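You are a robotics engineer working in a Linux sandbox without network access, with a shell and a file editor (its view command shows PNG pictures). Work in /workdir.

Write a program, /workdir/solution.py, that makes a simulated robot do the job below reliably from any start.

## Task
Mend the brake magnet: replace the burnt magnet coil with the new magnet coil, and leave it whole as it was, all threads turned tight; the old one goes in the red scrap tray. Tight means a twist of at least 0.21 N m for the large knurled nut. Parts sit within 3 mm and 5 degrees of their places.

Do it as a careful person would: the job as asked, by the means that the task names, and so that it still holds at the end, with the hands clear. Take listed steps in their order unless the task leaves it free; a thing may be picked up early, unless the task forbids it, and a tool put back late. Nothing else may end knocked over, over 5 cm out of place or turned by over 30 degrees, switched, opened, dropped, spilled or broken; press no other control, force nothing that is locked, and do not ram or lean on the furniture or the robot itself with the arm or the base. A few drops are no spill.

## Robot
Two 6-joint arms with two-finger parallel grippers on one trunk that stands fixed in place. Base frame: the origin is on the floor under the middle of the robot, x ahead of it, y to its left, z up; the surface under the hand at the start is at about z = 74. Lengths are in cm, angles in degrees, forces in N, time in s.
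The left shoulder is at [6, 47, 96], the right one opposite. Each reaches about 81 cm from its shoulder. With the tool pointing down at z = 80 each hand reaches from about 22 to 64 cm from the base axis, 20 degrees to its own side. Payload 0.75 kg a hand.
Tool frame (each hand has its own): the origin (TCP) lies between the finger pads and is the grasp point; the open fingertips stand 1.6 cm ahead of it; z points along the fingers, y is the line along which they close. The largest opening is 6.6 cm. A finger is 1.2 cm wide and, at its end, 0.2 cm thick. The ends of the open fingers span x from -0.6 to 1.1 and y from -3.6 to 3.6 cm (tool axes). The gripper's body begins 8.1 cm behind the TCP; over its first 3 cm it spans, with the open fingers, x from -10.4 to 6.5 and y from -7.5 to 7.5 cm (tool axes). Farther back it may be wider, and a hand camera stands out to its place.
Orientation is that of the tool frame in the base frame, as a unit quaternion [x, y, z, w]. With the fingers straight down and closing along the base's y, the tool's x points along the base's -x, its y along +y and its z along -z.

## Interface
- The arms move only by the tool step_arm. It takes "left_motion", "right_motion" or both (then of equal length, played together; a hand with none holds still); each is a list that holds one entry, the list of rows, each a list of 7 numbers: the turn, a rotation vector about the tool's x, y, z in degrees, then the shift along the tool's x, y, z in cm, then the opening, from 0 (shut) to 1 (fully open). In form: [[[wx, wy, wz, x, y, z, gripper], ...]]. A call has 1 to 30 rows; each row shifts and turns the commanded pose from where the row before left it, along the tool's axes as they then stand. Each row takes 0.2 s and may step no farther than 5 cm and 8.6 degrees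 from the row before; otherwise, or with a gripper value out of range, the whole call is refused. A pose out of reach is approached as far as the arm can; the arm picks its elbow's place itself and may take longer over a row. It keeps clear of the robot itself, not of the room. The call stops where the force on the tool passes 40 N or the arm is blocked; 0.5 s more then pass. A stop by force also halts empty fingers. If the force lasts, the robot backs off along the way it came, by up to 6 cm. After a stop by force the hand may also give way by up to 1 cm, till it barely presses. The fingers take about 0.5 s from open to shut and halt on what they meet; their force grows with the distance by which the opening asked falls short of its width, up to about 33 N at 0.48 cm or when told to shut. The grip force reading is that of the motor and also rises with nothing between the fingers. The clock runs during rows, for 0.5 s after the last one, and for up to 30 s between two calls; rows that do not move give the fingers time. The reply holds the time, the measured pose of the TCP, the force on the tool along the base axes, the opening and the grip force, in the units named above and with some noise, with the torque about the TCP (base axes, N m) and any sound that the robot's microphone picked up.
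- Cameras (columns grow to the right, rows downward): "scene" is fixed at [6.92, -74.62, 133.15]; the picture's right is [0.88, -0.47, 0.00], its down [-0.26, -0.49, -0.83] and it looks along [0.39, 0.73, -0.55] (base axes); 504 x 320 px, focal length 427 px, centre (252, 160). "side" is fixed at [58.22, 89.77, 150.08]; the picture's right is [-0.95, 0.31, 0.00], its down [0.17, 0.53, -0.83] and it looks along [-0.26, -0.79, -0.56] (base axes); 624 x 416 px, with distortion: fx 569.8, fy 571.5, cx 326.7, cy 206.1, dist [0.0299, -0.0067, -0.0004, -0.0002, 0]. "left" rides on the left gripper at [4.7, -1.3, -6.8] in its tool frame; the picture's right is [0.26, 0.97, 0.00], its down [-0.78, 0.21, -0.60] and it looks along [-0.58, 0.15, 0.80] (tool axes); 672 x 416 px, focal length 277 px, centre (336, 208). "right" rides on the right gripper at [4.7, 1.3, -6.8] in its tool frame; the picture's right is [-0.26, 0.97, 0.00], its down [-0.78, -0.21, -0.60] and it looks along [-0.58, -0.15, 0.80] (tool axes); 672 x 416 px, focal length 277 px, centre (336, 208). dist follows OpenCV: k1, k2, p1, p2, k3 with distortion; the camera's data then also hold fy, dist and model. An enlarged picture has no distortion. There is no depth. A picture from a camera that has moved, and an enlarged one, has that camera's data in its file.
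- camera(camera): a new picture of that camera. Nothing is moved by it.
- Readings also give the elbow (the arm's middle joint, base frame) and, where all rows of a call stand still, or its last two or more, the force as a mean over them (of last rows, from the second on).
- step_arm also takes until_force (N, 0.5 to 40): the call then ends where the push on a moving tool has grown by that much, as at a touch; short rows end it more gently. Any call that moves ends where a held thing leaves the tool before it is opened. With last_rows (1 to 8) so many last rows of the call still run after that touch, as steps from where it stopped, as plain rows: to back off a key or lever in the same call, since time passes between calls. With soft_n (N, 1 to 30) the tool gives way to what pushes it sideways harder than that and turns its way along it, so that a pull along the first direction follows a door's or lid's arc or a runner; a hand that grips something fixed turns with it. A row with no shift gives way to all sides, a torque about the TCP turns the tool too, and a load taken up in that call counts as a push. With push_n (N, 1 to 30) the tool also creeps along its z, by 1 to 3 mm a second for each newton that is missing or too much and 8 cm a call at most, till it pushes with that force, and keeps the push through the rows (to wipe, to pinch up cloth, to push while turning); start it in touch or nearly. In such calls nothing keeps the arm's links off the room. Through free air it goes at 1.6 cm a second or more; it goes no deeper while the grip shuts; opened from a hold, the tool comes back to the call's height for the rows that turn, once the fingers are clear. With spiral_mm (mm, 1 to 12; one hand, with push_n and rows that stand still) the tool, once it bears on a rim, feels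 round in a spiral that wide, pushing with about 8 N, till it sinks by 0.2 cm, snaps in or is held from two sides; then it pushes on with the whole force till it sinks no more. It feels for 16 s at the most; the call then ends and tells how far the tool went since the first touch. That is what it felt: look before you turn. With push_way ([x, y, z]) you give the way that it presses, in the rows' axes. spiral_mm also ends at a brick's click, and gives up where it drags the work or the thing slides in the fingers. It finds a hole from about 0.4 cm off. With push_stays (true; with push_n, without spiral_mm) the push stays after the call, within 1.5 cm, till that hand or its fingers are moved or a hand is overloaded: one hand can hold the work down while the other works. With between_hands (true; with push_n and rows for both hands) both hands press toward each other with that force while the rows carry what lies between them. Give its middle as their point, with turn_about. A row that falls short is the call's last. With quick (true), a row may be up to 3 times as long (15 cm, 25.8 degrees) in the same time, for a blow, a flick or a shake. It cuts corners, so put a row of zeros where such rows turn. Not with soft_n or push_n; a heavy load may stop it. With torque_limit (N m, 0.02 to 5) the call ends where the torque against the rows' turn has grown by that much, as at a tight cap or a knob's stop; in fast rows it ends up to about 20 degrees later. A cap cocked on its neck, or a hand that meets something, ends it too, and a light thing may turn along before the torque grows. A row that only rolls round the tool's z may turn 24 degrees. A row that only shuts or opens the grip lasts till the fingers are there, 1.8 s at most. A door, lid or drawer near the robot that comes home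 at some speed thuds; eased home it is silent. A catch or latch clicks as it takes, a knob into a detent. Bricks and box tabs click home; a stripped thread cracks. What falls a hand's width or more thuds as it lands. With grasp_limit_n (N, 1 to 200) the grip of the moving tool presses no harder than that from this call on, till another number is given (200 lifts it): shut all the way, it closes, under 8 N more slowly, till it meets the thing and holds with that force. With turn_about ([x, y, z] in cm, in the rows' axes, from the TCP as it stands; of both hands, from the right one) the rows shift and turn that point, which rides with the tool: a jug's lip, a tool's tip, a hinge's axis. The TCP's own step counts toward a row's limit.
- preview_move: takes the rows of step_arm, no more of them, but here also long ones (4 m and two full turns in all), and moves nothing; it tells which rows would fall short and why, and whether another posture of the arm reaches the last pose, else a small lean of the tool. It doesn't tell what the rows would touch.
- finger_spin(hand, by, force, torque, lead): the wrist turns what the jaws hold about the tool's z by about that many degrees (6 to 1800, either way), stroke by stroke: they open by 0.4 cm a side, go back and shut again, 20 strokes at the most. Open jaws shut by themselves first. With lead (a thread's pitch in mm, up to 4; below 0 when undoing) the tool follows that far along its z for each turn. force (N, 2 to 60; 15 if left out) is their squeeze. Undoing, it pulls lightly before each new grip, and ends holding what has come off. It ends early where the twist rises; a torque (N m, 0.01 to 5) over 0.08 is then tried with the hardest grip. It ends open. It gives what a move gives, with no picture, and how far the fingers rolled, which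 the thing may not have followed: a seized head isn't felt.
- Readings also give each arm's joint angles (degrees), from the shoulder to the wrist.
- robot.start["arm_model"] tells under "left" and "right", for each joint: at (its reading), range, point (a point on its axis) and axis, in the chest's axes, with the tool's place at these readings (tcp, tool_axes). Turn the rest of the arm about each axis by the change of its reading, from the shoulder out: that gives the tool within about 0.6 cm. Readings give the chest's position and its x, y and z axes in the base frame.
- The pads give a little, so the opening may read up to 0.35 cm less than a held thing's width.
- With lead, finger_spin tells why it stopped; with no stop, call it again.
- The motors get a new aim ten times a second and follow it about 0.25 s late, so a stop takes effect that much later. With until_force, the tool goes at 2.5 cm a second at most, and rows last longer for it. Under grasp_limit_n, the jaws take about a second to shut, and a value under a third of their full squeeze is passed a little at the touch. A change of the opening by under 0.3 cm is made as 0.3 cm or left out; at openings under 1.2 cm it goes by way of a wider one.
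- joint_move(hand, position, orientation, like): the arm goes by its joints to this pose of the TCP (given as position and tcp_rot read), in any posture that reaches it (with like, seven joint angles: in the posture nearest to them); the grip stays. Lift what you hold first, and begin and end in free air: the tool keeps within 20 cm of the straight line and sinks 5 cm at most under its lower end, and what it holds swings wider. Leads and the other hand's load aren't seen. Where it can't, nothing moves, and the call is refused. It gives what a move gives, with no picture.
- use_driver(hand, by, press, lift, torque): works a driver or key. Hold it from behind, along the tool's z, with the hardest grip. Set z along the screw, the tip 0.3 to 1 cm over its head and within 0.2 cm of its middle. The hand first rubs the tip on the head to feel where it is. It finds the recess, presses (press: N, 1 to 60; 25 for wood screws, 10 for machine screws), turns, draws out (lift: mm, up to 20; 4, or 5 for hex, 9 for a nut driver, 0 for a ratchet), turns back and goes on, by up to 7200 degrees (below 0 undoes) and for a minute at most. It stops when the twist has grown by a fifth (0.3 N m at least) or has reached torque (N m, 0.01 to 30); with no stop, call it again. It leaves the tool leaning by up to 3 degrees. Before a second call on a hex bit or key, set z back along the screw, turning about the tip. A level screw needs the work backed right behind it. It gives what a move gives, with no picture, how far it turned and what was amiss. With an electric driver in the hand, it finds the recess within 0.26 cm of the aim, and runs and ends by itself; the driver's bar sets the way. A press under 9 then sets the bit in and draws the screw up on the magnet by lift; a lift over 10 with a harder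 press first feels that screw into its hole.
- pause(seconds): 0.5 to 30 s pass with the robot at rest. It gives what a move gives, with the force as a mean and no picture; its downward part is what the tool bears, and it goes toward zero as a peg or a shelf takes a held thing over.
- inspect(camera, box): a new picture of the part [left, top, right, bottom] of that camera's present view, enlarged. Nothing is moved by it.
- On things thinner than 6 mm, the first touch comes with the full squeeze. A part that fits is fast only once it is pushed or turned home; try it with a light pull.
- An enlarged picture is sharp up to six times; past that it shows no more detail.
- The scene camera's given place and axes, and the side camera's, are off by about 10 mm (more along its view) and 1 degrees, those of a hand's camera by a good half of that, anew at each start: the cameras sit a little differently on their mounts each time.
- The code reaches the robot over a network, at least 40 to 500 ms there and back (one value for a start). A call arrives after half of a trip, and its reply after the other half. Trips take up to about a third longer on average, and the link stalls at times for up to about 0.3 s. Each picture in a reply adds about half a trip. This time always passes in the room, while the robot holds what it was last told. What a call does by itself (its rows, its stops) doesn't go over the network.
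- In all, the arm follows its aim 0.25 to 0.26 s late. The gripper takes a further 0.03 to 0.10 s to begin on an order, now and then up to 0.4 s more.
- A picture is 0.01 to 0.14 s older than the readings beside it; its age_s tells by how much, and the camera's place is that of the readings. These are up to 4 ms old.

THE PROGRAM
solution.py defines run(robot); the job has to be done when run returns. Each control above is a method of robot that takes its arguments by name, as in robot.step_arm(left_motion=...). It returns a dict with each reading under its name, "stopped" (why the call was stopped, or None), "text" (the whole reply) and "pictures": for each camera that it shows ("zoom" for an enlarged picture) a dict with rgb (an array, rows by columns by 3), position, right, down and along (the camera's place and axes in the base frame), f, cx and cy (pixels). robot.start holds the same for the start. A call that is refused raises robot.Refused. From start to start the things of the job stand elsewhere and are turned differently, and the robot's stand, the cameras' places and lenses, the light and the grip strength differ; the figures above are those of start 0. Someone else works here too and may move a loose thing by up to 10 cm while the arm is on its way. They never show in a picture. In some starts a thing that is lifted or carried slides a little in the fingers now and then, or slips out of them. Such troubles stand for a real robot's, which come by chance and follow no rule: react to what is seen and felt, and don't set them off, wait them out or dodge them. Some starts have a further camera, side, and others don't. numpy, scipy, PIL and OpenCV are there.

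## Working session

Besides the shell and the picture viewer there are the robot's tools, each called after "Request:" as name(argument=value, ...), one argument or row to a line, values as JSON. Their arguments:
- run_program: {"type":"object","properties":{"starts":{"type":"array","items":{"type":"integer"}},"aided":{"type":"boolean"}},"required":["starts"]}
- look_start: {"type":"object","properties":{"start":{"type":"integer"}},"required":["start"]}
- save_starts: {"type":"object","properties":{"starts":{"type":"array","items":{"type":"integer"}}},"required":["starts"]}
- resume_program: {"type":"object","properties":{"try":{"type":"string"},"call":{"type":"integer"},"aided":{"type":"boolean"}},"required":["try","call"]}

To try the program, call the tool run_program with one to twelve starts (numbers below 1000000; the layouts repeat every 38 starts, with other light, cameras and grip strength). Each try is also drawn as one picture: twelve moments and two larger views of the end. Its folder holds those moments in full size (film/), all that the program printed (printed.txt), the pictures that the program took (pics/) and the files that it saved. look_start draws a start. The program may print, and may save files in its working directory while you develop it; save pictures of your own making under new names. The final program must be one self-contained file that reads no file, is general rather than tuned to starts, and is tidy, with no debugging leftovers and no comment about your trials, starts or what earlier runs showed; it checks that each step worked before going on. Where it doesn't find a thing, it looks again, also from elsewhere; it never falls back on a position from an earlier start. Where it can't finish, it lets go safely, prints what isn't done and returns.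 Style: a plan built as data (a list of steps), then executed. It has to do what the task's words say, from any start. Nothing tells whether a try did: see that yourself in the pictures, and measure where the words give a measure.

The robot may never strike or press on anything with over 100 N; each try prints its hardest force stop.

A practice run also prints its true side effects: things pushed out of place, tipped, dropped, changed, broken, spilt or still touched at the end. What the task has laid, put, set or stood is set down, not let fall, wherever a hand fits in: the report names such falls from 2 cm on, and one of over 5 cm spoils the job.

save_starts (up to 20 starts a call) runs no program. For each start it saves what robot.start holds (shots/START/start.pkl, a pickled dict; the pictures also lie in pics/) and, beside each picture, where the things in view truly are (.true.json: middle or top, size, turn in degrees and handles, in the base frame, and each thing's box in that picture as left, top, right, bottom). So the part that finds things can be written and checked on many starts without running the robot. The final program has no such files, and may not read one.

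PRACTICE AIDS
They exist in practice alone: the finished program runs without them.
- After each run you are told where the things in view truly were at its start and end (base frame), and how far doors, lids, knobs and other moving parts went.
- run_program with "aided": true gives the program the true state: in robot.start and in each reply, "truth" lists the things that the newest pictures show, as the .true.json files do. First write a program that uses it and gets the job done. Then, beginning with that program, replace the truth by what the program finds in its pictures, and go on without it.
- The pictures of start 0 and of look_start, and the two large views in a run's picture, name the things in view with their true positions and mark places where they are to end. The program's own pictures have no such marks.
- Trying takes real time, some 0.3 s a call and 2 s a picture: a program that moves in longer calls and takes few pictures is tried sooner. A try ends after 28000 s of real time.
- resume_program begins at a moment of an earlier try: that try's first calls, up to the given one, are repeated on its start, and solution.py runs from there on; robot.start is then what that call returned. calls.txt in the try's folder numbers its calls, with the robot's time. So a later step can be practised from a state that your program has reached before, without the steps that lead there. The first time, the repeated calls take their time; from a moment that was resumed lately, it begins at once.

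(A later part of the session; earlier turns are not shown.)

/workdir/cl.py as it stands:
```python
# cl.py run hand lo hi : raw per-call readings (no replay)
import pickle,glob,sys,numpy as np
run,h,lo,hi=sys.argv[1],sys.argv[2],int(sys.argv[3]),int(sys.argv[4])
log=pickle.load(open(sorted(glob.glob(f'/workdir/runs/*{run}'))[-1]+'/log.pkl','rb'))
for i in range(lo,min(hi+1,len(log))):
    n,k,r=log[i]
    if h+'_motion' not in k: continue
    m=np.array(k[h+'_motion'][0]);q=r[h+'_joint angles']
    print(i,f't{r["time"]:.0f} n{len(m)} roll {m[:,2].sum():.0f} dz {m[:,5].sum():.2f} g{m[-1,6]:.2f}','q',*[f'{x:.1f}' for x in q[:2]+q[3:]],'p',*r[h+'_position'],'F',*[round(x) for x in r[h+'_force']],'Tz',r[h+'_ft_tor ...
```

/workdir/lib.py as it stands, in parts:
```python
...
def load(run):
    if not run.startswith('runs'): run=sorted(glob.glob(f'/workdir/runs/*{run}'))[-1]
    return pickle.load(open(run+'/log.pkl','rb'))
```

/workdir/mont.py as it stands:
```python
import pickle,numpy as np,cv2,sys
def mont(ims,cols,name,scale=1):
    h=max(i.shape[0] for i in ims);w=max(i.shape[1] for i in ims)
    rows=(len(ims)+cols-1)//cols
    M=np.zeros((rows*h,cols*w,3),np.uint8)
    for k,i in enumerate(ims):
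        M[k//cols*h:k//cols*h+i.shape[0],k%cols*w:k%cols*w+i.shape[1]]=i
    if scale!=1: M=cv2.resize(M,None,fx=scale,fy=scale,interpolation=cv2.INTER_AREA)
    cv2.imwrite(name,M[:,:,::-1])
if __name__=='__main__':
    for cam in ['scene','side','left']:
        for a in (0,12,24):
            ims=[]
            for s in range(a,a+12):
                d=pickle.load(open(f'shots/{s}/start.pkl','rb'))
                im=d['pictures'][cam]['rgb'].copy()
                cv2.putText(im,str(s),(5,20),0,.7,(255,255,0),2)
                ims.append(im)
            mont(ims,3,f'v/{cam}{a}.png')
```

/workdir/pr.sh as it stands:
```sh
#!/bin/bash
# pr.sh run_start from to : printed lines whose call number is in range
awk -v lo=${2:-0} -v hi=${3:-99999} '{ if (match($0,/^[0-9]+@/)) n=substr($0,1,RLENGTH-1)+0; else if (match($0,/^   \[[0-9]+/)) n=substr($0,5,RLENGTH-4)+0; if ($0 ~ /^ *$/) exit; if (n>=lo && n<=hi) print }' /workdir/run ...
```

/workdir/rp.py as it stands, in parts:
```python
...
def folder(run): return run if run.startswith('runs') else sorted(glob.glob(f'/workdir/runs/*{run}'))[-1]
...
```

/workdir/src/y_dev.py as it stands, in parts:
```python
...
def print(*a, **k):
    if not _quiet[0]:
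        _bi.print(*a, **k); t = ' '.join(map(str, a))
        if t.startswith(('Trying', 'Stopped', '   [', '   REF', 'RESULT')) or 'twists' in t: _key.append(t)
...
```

```bash
cd /workdir; cat rp.py | head -60; cat > t70.py <<'E'
import pickle,sys,cv2,numpy as np
from rp import mont,folder
log=pickle.load(open(folder(sys.argv[1])+'/log.pkl','rb'))
ims=[]
for i in map(int,sys.argv[2:]):
    p=list(log[i][2]['pictures'].values())[0]['rgb'].copy()
    cv2.putText(p,str(i),(5,20),0,.7,(255,255,0),2);ims.append(p)
mont(ims,3 if len(ims)>4 else 2,'v/a.png',.8 if len(ims)>4 else 1)
E
python t70.py 037_start57 63 65 68 72 82 93 100 103 135
```

```text
"""offline replay: ns=replay(run[,src]) runs the run's solution (or src) against its log; ns['LOOKS'] = (index, arm copy, picture); ns['FITS'] = (index, fit)"""
import pickle,glob,copy,sys,numpy as np,cv2
from mont import mont
class End(BaseException): pass
def folder(run): return run if run.startswith('runs') else sorted(glob.glob(f'/workdir/runs/*{run}'))[-1]
def replay(run,src=None,quiet=True,upto=10**9):
    d=folder(run);log=pickle.load(open(d+'/log.pkl','rb'))[:upto+1]
    code=src or open(d+'/solution.py').read()
    code=code.split('# ---------------------------------------------------------------- dev wrapper')[0]
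    ns={'__name__':'sol'}
    if quiet: ns['print']=lambda *a,**k:None
    exec(compile(code,'sol','exec'),ns)
    class R:
        class Refused(Exception): pass
        def __init__(s): s.start=log[0][2];s.i=0;s.truth={t['name']:t for t in s.start.get('truth',[])}
        def __getattr__(s,name):
            def call(**k):
                s.i+=1
                if s.i>=len(log): raise End()
                n,_,r=log[s.i]
                if n!=name: print('diverged at',s.i,n,name);raise End()
                s.truth.update({t['name']:t for t in r.get('truth',[])})
                if 'refused' in r: raise s.Refused(r['refused'])
                return r
            return call
    r=R();ns['LOOKS']=[];ns['FITS']=[];ns['LOG']=log;ns['ROBOT']=r
    look=ns['Arm'].look
    def look2(a,*x,**k):
        p=look(a,*x,**k);ns['LOOKS'].append((r.i,copy.copy(a),p));return p
    ns['Arm'].look=look2
    solve=ns['Fit'].solve
    def solve2(f,*x,**k):
        o=solve(f,*x,**k);f.picture.edge_maps={};ns['FITS'].append((r.i,f));return o
    ns['Fit'].solve=solve2
    try: ns['run'](r)
    except End: pass
    return ns
def draw(ns,p,place,bodies,others=(),scale=1,text='',im=None,col=(0,255,0)):
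    if im is None: im=cv2.resize(p.rgb,None,fx=scale,fy=scale,interpolation=cv2.INTER_CUBIC)
    _,px,_=ns['visible_edges'](p,place,bodies,others)
    for u in px: cv2.circle(im,tuple(np.round(((u+.5)*scale-.5)*8).astype(int).tolist()),6,col,-1,cv2.LINE_AA,3)
    cv2.putText(im,text,(4,20),0,.7,(255,255,0),2);return im
def drawfit(ns,i,f,scale=1): return draw(ns,f.picture,f.place(f.x),f.bodies,f.others,scale,f'{i} m{f.match:.2f} n{f.points}')
if __name__=='__main__':
    a=sys.argv;lo,hi=(int(a[2]),int(a[3])) if len(a)>3 else (1,10**9)
    ns=replay(a[1],upto=hi+1)
    best={}
    for i,f in ns['FITS']:
        if lo<=i<=hi: best.setdefault(i,[]).append(f)
    ims=[]
    for i,fs in best.items():
        im=None;groups={}
        for f in fs:
            k=(id(f.picture),tuple(id(b[0]) for b in f.bodies))
            if k not in groups or f.match>groups[k].match: groups[k]=f
        pics={}
        for f,col in zip(groups.values(),[(0,255,0),(255,0,255),(0,255,255),(255,128,0)]*5): pics[id(f.picture)]=draw(ns,f.picture,f.place(f.x),f.bodies,f.others,1,'',pics.get(id(f.picture)),col)
        for k,im in pics.items():
            cv2.putText(im,f'{i} '+' '.join(f'{f.match:.2f}/{f.points}' for f in groups.values() if id(f.picture)==k),(4,20),0,.7,(255,255,0),2);ims.append(im)
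    print(list(best));n=len(ims);cols=2 if n<=4 else 3 if n<=12 else 4
```

View /workdir/v/a.png

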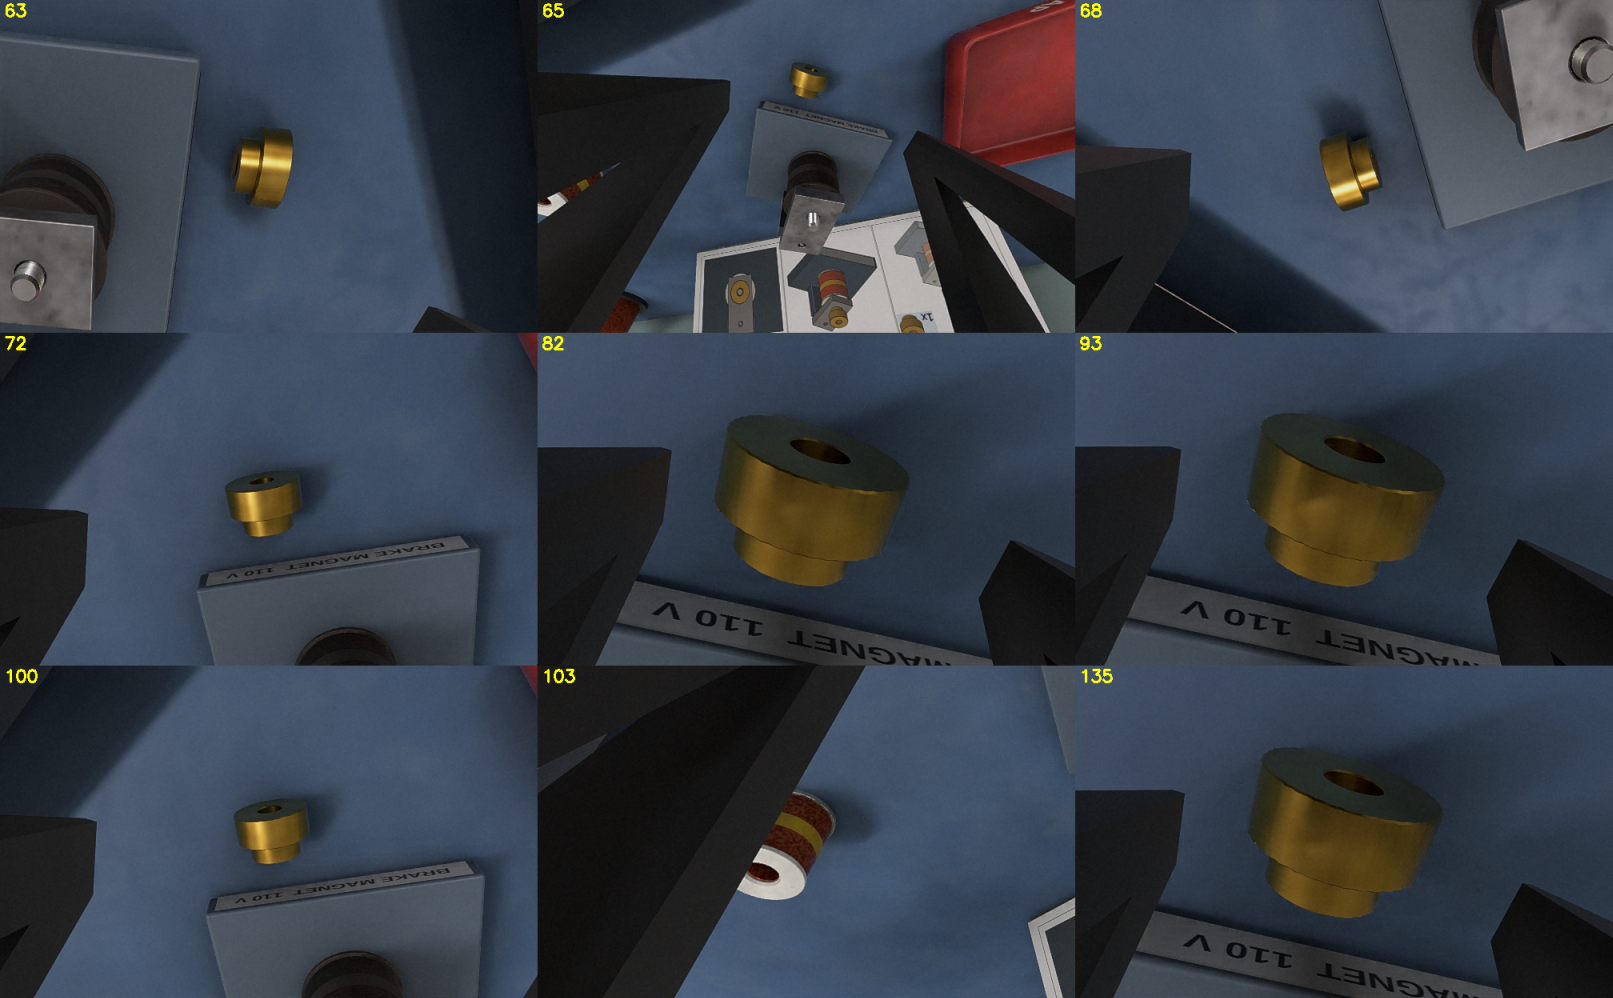

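```bash
cd /workdir; cat > t71.py <<'E'
"""t71.py RUN: when things other than the parts moved (truth)"""
import pickle,sys,numpy as np
from rp import folder
log=pickle.load(open(folder(sys.argv[1])+'/log.pkl','rb'));last={}
for i,(n,k,r) in enumerate(log):
    for t in r.get('truth',[]):
        c=np.array(t['centre'])
        if t['name'] in last and np.linalg.norm(c-last[t['name']][1])>.35 and t['name'] not in sys.argv[2:] and 'nut' not in t['name'] and 'plate' not in t['name']: print(last[t['name']][0],'->',i,t['name'],last[t['name']][1],c,t.get('yaw'),t.get('size'))
        last[t['name']]=(i,c)
print({k:v[1].tolist() for k,v in last.items()})
E
python t71.py 037_start57; python t71.py 037_start60; python t71.py 037_start61
```

```text
Traceback (most recent call last):
  File "/workdir/t71.py", line 7, in <module>
    c=np.array(t['centre'])
               ~^^^^^^^^^^
KeyError: 'centre'
Traceback (most recent call last):
  File "/workdir/t71.py", line 7, in <module>
    c=np.array(t['centre'])
               ~^^^^^^^^^^
KeyError: 'centre'
Traceback (most recent call last):
  File "/workdir/t71.py", line 7, in <module>
    c=np.array(t['centre'])
               ~^^^^^^^^^^
KeyError: 'centre'
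```

```bash
cd /workdir; sed -i "s/        c=np.array(t\['centre'\])/        if 'centre' not in t: continue\n        c=np.array(t['centre'])/" t71.py; python t71.py 037_start57; python t71.py 037_start60; python t71.py 037_start61
```

```text
166 -> 168 leaflet [57.6  8.4 87.3] [59.   9.2 87.3] -88.0 [42.0, 19.3, 26.5]
169 -> 170 leaflet [59.   9.2 87.3] [57.8 11.6 87.3] -90.0 [42.0, 19.3, 26.5]
{'brake magnet frame': [36.1, 10.8, 78.7], 'new magnet coil': [28.7, -15.7, 76.5], 'yoke plate': [37.4, 10.0, 81.8], 'large knurled nut': [27.5, 13.2, 75.5], 'burnt magnet coil': [36.1, 10.8, 78.7], 'red scrap tray': [34.5, 32.0, 75.5], 'leaflet': [57.8, 11.6, 87.3], 'tied wire hank': [57.6, 49.0, 74.6], 'magnet wire reel': [58.5, -41.0, 79.8]}
294 -> 295 new magnet coil [43.3 -6.3 76.5] [42.8 -7.1 76.5] -60.0 [5.1, 5.1, 5.0]
320 -> 321 new magnet coil [42.8 -7.1 76.5] [42.9 -7.5 76.5] -65.0 [5.1, 5.1, 5.0]
321 -> 322 new magnet coil [42.9 -7.5 76.5] [42.8 -8.1 76.5] -70.0 [5.1, 5.1, 5.0]
{'brake magnet frame': [39.4, 8.2, 78.7], 'new magnet coil': [42.8, -8.3, 76.5], 'yoke plate': [50.7, 14.7, 75.8], 'large knurled nut': [43.3, 21.6, 75.0], 'burnt magnet coil': [39.4, 8.2, 78.7], 'red scrap tray': [39.5, 37.0, 75.5], 'leaflet': [61.0, 21.4, 87.3], 'magnet wire reel': [63.5, -36.0, 79.8], 'tied wire hank': [62.6, 54.0, 74.6]}
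{'brake magnet frame': [38.0, -4.7, 78.7], 'new magnet coil': [46.8, -17.9, 76.5], 'yoke plate': [33.9, -24.9, 74.5], 'large knurled nut': [33.2, 15.0, 75.0], 'burnt magnet coil': [38.0, -4.7, 78.7], 'red scrap tray': [44.7, 32.1, 75.5], 'leaflet': [65.4, -1.8, 87.3], 'magnet wire reel': [68.5, -41.0, 79.8], 'tied wire hank': [67.6, 49.0, 74.6]}
```

```bash
cd /workdir; ./pr.sh 037_start57 155 175 200; python cl.py 037_start57 right 160 172; python cl.py 037_start57 left 160 172; python t70.py 037_start57 163 165 168 170; ls runs/037_start57/film | head -20
```

```text
155@432 confirm knurled nut l True m0.88/0.88/122 [ 28.15  13.1   75.57] y147.0 t90 STRAY False T[27.5, 13.2, 75.5] 56.0 90
157@434 confirm knurled nut l False m0.70/0.00/131 [ 28.15  13.1   75.57] y147.0 t90 STRAY False T[27.5, 13.2, 75.5] 56.0 90
Trying again: the knurled nut is not where it was
161@441 confirm magnet frame l True m0.88/0.88/505 [ 37.04  10.64  74.  ] y-32.9 t0 T[36.1, 10.8, 78.7] -123.0 0
164@443 spot knurled nut l False m0.33/0.33/124 at [ 28.5  12.5  75.3] T[27.5, 13.2, 75.5] 56.0 90
165@443 spot knurled nut l False m0.00/0.00/0 at [ 37.04  10.64  83.71] T[27.5, 13.2, 75.5] 56.0 90
166@443 spot knurled nut l True m0.60/0.60/109 [ 59.08 -11.32  75.57] y140.0 t90 STRAY False T[27.5, 13.2, 75.5] 56.0 90
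166@443 wipe WIPE knurled nut right from [ 58.97 -10.53  77.02] to [ 58.97 -17.53  76.48] z axis [ 0.    0.41 -0.91]
169@464 confirm knurled nut r False m0.14/0.00/134 [ 59.08 -11.32  75.57] y140.0 t90 STRAY False T[27.5, 13.2, 75.5] 56.0 90
173@472 spot knurled nut r True m0.69/0.69/149 [ 27.45  13.77  75.57] y144.3 t90 STRAY False T[27.5, 13.2, 75.5] 56.0 90
173@472 next_leg ===== knurled nut > bench left pinch 1 lean 90 turn 180 efforts 8.5 41.1 tilt 90 [ 37.  50.]
168 t464 n16 roll 90 dz 19.38 g1.00 q 30.5 56.0 33.9 8.6 78.3 117.2 p 58.22 -12.9 88.57 F -8 -5 0 Tz -0.03 w 6.59 
170 t471 n30 roll -217 dz -6.49 g1.00 q 30.0 52.6 32.3 -1.4 76.6 -98.3 p 61.36 -15.55 93.3 F 8 5 -1 Tz 0.04 w 6.59 
171 t472 n2 roll -7 dz -0.10 g1.00 q 30.0 51.3 34.4 -1.5 74.8 -105.8 p 61.44 -15.58 93.53 F 10 6 -2 Tz 0.0 w 6.59 
160 t441 n7 roll 16 dz -6.24 g1.00 q 49.6 23.5 85.0 0.1 73.1 -0.6 p 35.34 12.44 91.62 F -6 7 -1 Tz 0.05 w 6.49 
162 t443 n5 roll 8 dz -3.23 g1.00 q 56.6 3.9 107.1 0.2 70.4 -1.5 p 25.52 17.3 94.84 F 5 -6 -1 Tz -0.01 w 6.49 
167 t460 n9 roll -57 dz -10.70 g1.00 q 31.5 -22.4 113.3 0.3 90.1 30.5 p 26.18 34.5 105.55 F 2 0 -5 Tz 0.02 w 6.49 
00_0s.png
01_49s.png
02_77s.png
03_102s.png
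04_133s.png
05_173s.png
06_216s.png
07_283s.png
08_359s.png
09_460s.png
10_545s.png
11_669s.pngTraceback (most recent call last):
  File "/workdir/t70.py", line 6, in <module>
    p=list(log[i][2]['pictures'].values())[0]['rgb'].copy()
      ~~~~~~~~~~~~~~~~~~~~~~~~~~~~~~~~~~~~^^^
IndexError: list index out of range
```

```bash
cd /workdir; python t70.py 037_start57 163 166 169 172
```

```text
(no output)
```

View /workdir/v/a.png

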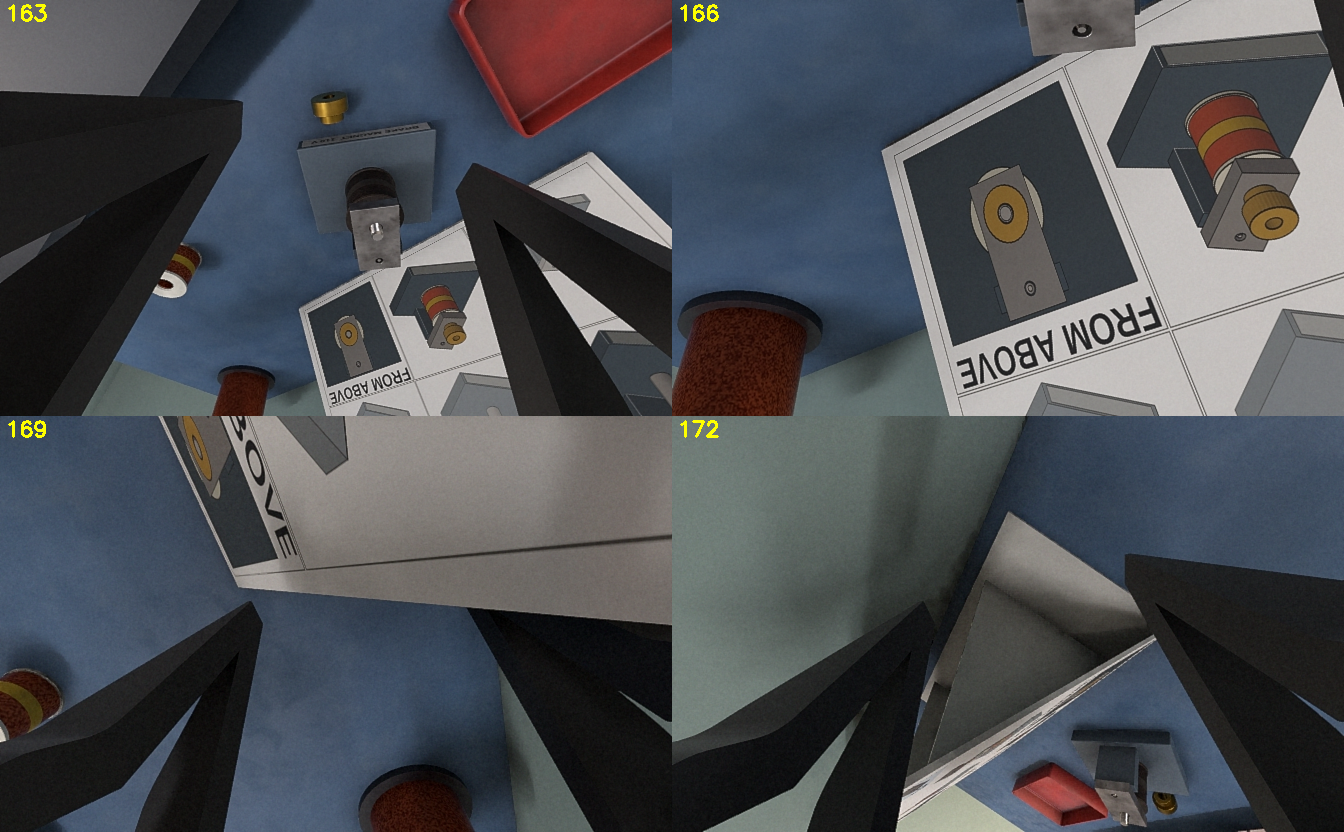

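```bash
cd /workdir; ./pr.sh 037_start61 126 312 230 | grep -vE "spot|confirm magnet" | cut -c1-200 | head -70; python cl.py 037_start61 right 128 137;  python cl.py 037_start61 right 180 188; python cl.py 037_start61 left 193 202
```

```text
126@291 wipe WIPE yoke plate right from [28.54 -4.02 75.03] to [ 32.04   2.05  75.03] z axis [ 0.  0. -1.]
129@311 confirm yoke plate r True m0.89/0.89/234 [28.18 -3.09 74.52] y-114.6 t0 T[28.1, -3.4, 74.5] -25.0 180
131@313 confirm yoke plate r True m0.85/0.85/215 [28.22 -3.09 74.52] y-114.4 t0 T[28.1, -3.4, 74.5] -25.0 180
   [134 step_arm t=318.2] stopped in row 6 (right hand): the force on the tool passed its limit at 40 N (the reading []
Trying again: stopped in row 6 (right hand): the force on the tool passed its limit at 40 N (the readings are from after the stop)
141@328 wipe WIPE yoke plate left from [28.11 -3.13 75.03] to [ 33.06   1.82  75.03] z axis [ 0. -0. -1.]
144@351 confirm yoke plate l True m0.96/0.96/206 [28.44 -3.63 74.52] y-114.2 t0 T[28.1, -3.3, 74.5] -25.0 180
146@354 confirm yoke plate l True m0.88/0.88/212 [28.48 -3.67 74.52] y-114.3 t0 T[28.1, -3.3, 74.5] -25.0 180
163@400 wipe WIPE yoke plate right from [29.86 -2.6  75.03] to [ 31.67   4.16  75.03] z axis [ 0.  0. -1.]
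166@438 confirm yoke plate r True m0.95/0.95/235 [29.5  -1.58 74.52] y-122.2 t0 T[29.3, -1.8, 74.5] -33.0 180
168@440 confirm yoke plate r True m0.85/0.85/205 [29.53 -1.58 74.52] y-122.2 t0 T[29.3, -1.8, 74.5] -33.0 180
   [172 step_arm t=446.3] stopped in row 7 (right hand): the force on the tool passed its limit at 40 N (the reading []
Trying again: stopped in row 7 (right hand): the force on the tool passed its limit at 40 N (the readings are from after the stop)
179@456 next_leg ===== yoke plate > bench right pinch 0 lean -0 turn 0 efforts 38.6 0.1 tilt 0 [ 34.  -24.5]
181@476 confirm yoke plate r True m0.98/0.98/233 [29.42 -1.44 74.52] y-122.3 t0 T[29.3, -1.7, 74.5] -33.0 180
183@479 confirm yoke plate r True m0.96/0.96/154 [29.42 -1.47 74.52] y-122.3 t0 T[29.3, -1.7, 74.5] -33.0 180
   [185 step_arm t=481.6] stopped in row 3 (right hand): the force on the tool passed its limit at 40 N (the reading []
185@482 !! settle stopped in row 3 (right hand): the force on the tool passed its limit at 40 N (the readings are from after the stop)
Trying again: stopped in row 3 (right hand): the force on the tool passed its limit at 40 N (the readings are from after the stop)
192@491 next_leg ===== yoke plate > bench left pinch 0 lean -0 turn 0 efforts 40.5 2.1 tilt 0 [ 62.   30.5]
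195@513 confirm yoke plate l True m0.97/0.97/151 [29.67 -2.37 74.52] y-122.0 t0 T[29.3, -1.7, 74.5] -33.0 180
197@516 confirm yoke plate l True m0.97/0.97/134 [29.66 -2.27 74.52] y-122.0 t0 T[29.3, -1.7, 74.5] -33.0 180
   [199 step_arm t=518.5] stopped in row 2 (left hand): the force on the tool passed its limit at 40 N (the readings []
199@518 !! settle stopped in row 2 (left hand): the force on the tool passed its limit at 40 N (the readings are from after the stop)
Trying again: stopped in row 2 (left hand): the force on the tool passed its limit at 40 N (the readings are from after the stop)
206@528 wipe WIPE yoke plate right from [29.61 -2.21 75.03] to [ 33.11   3.86  75.03] z axis [ 0.  0. -1.]
209@550 confirm yoke plate r True m0.79/0.79/234 [29.43 -1.48 74.52] y-122.4 t0 T[29.3, -1.7, 74.5] -33.0 180
211@552 confirm yoke plate r True m0.82/0.82/195 [29.45 -1.49 74.52] y-122.2 t0 T[29.3, -1.7, 74.5] -33.0 180
   [214 step_arm t=557.3] stopped in row 7 (right hand): the force on the tool passed its limit at 40 N (the reading []
Trying again: stopped in row 7 (right hand): the force on the tool passed its limit at 40 N (the readings are from after the stop)
221@568 next_leg ===== yoke plate > bench right pinch 0 lean -0 turn 0 efforts 37.1 0.1 tilt 0 [ 34.  -24.5]
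223@589 confirm yoke plate r True m0.99/0.99/196 [29.87 -0.71 74.52] y-122.9 t0 T[29.7, -0.9, 74.5] -33.0 180
225@592 confirm yoke plate r True m0.98/0.98/142 [29.89 -0.7  74.52] y-122.8 t0 T[29.7, -0.9, 74.5] -33.0 180
231@599 settle 0.1 miss [-0.42  0.4   0.25]
Trying again: the fingers do not get round the yoke plate
238@609 next_leg ===== yoke plate > bench left pinch 0 lean -0 turn 0 efforts 39.1 2.1 tilt 0 [ 62.   30.5]
241@634 confirm yoke plate l True m0.97/0.97/187 [29.94 -1.19 74.52] y-121.6 t0 T[29.7, -0.9, 74.5] -33.0 180
243@637 confirm yoke plate l True m0.91/0.91/142 [29.98 -1.22 74.52] y-121.8 t0 T[29.7, -0.9, 74.5] -33.0 180
   [247 step_arm t=641.8] stopped in row 2 (left hand): the force on the tool passed its limit at 46 N (the readings []
247@642 !! settle stopped in row 2 (left hand): the force on the tool passed its limit at 46 N (the readings are from after the stop)
Trying again: stopped in row 2 (left hand): the force on the tool passed its limit at 46 N (the readings are from after the stop)
254@652 next_leg ===== yoke plate > bench left pinch 0 lean -23 turn 0 efforts 56.8 2.6 tilt 0 [ 62.   30.5]
256@670 confirm yoke plate l True m0.91/0.91/202 [30.09 -1.28 74.52] y-121.3 t0 T[29.7, -0.9, 74.5] -33.0 180
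258@672 confirm yoke plate l True m0.81/0.81/181 [30.06 -1.17 74.52] y-121.6 t0 T[29.7, -0.9, 74.5] -33.0 180
   [265 step_arm t=680.0] stopped in row 2 (left hand): the force on the tool passed its limit at 40 N (the readings []
265@680 !! settle stopped in row 2 (left hand): the force on the tool passed its limit at 40 N (the readings are from after the stop)
Trying again: stopped in row 2 (left hand): the force on the tool passed its limit at 40 N (the readings are from after the stop)
272@690 wipe WIPE yoke plate left from [29.61 -1.3  75.03] to [ 33.11   4.76  75.03] z axis [ 0.  0. -1.]
274@707 confirm yoke plate l True m0.97/0.97/234 [29.76 -1.21 74.52] y-122.3 t0 T[29.7, -0.9, 74.5] -33.0 180
276@709 confirm yoke plate l True m0.84/0.84/239 [29.81 -1.27 74.52] y-122.2 t0 T[29.7, -0.9, 74.5] -33.0 180
290@750 next_leg ===== yoke plate > bench right pinch 0 lean -0 turn 0 efforts 38.3 0.1 tilt 0 [ 34.  -24.5]
293@769 confirm yoke plate r True m0.92/0.92/194 [ 30.26   0.01  74.52] y-124.4 t0 T[30.1, -0.2, 74.5] -34.0 180
295@771 confirm yoke plate r True m0.99/0.99/141 [ 30.28   0.    74.52] y-124.3 t0 T[30.1, -0.2, 74.5] -34.0 180
301@778 settle 0.1 miss [-0.27  0.28  0.14]
305@784 settle 0.5 miss [ 0.15 -0.48 -0.57]
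307@788 check_hold [-0.19 -0.01  1.85] lean 0.1 rel [ 11.67 -14.95   3.43] tilt 0.5 yaw -89.3 T[34.0, -25.2, 78.0] -45.0 180
311@794 lower True to 0.00 rel [ 11.25 -14.91  -0.04] tilt 0.2 yaw -89.3
128 t311 n12 roll -31 dz 16.97 g1.00 q 63.8 27.6 83.8 -2.2 68.2 33.5 p 27.5 -4.9 88.88 F 0 0 3 Tz 0.0 w 6.6 
130 t313 n5 roll 0 dz 8.91 g1.00 q 63.8 39.1 82.7 -2.1 57.8 33.8 p 28.3 -3.2 79.77 F -4 -6 3 Tz 0.06 w 6.6 
132 t315 n2 roll 0 dz 0.00 g0.00 q 63.7 39.2 82.7 -2.1 57.5 33.8 p 28.37 -3.05 79.74 F -3 -6 1 Tz 0.06 w 0.0 
133 t317 n3 roll -0 dz 2.52 g0.00 q 63.3 41.3 83.6 -1.6 54.6 33.1 p 28.42 -3.34 77.52 F 1 1 3 Tz 0.01 w 0.0 
134 t318 n14 roll 0 dz 1.75 g0.00 q 63.3 43.1 81.8 -1.5 54.8 32.9 p 28.69 -2.88 76.73 F 3 7 2 Tz -0.06 w 0.03 6 (right hand): the force on the tool passed its limit at 40
135 t320 n2 roll 0 dz 0.00 g0.26 q 63.3 43.1 81.7 -1.4 55.2 32.7 p 28.64 -2.95 76.79 F -1 -2 1 Tz 0.03 w 1.69 
136 t322 n6 roll 0 dz -6.63 g0.26 q 63.2 37.7 80.1 -1.6 62.7 32.5 p 28.68 -3.05 82.14 F 0 1 -5 Tz -0.01 w 1.69 
137 t324 n8 roll -22 dz -8.52 g1.00 q 52.7 33.0 67.7 -1.4 78.4 0.4 p 37.33 -6.59 92.35 F -7 -9 -2 Tz -0.05 w 6.6 
180 t476 n16 roll 104 dz 6.69 g1.00 q 63.5 34.6 71.2 -1.8 73.9 5.3 p 29.26 -1.67 89.13 F 0 1 4 Tz 0.0 w 6.6 
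182 t479 n6 roll -0 dz 10.05 g0.86 q 63.5 45.7 71.9 -1.8 62.7 5.4 p 29.77 -0.61 78.81 F -3 -6 2 Tz 0.01 w 5.59 
184 t480 n2 roll 0 dz -1.33 g0.86 q 63.3 45.7 71.8 -1.8 62.2 5.2 p 30.04 -0.51 78.81 F 1 1 -4 Tz -0.02 w 5.59 
185 t482 n3 roll -0 dz 4.24 g0.86 q 63.2 46.7 72.0 -1.7 60.0 5.4 p 30.19 -0.2 77.83 F 3 5 2 Tz -0.03 w 5.59 3 (right hand): the force on the tool passed its limit at 40
186 t483 n2 roll 0 dz 0.00 g1.00 q 63.2 46.7 71.3 -1.7 60.8 5.0 p 30.23 -0.11 78.14 F -4 -8 1 Tz 0.07 w 6.6 
187 t485 n6 roll 0 dz -7.05 g1.00 q 63.2 42.2 68.4 -1.9 68.6 5.1 p 30.38 -0.03 83.72 F 0 2 -5 Tz -0.04 w 6.6 
188 t487 n8 roll 5 dz -7.58 g1.00 q 53.2 34.5 65.8 -1.7 79.3 0.1 p 37.34 -6.06 92.0 F 7 10 -1 Tz 0.01 w 6.6 
194 t513 n14 roll -58 dz 15.92 g1.00 q 64.8 42.1 59.5 -1.8 80.7 119.2 p 29.18 -0.8 88.29 F -2 4 2 Tz 0.0 w 6.6 
196 t516 n5 roll 0 dz 9.73 g0.86 q 63.4 48.9 66.1 -1.6 66.9 118.2 p 30.23 -0.21 78.64 F 0 1 3 Tz 0.02 w 5.59 
198 t517 n3 roll 0 dz 2.95 g0.86 q 63.2 49.8 66.4 -1.5 64.5 118.0 p 30.5 -0.5 77.58 F -6 11 25 Tz 0.14 w 5.41 
199 t518 n2 roll 0 dz 0.30 g0.86 q 63.3 50.0 66.1 -1.5 64.6 118.4 p 30.52 -0.6 77.6 F 2 -3 0 Tz -0.05 w 5.59 2 (left hand): the force on the tool passed its limit at 40 
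200 t520 n2 roll 0 dz 0.00 g1.00 q 63.3 50.0 66.1 -1.5 64.4 118.4 p 30.53 -0.62 77.6 F 3 -5 0 Tz -0.02 w 6.6 
201 t522 n6 roll -0 dz -7.13 g1.00 q 63.3 44.6 64.5 -1.6 70.9 118.3 p 30.61 -0.68 83.37 F 0 -2 -5 Tz 0.03 w 6.6 
202 t526 n20 roll 116 dz -6.65 g1.00 q 58.4 51.6 35.1 -1.6 89.5 -3.1 p 37.14 -2.51 91.77 F -4 6 0 Tz 0.01 w 6.6 
```

```bash
cd /workdir; python t70.py 037_start61 126 179 181 183 192 197
```

```text
(no output)
```

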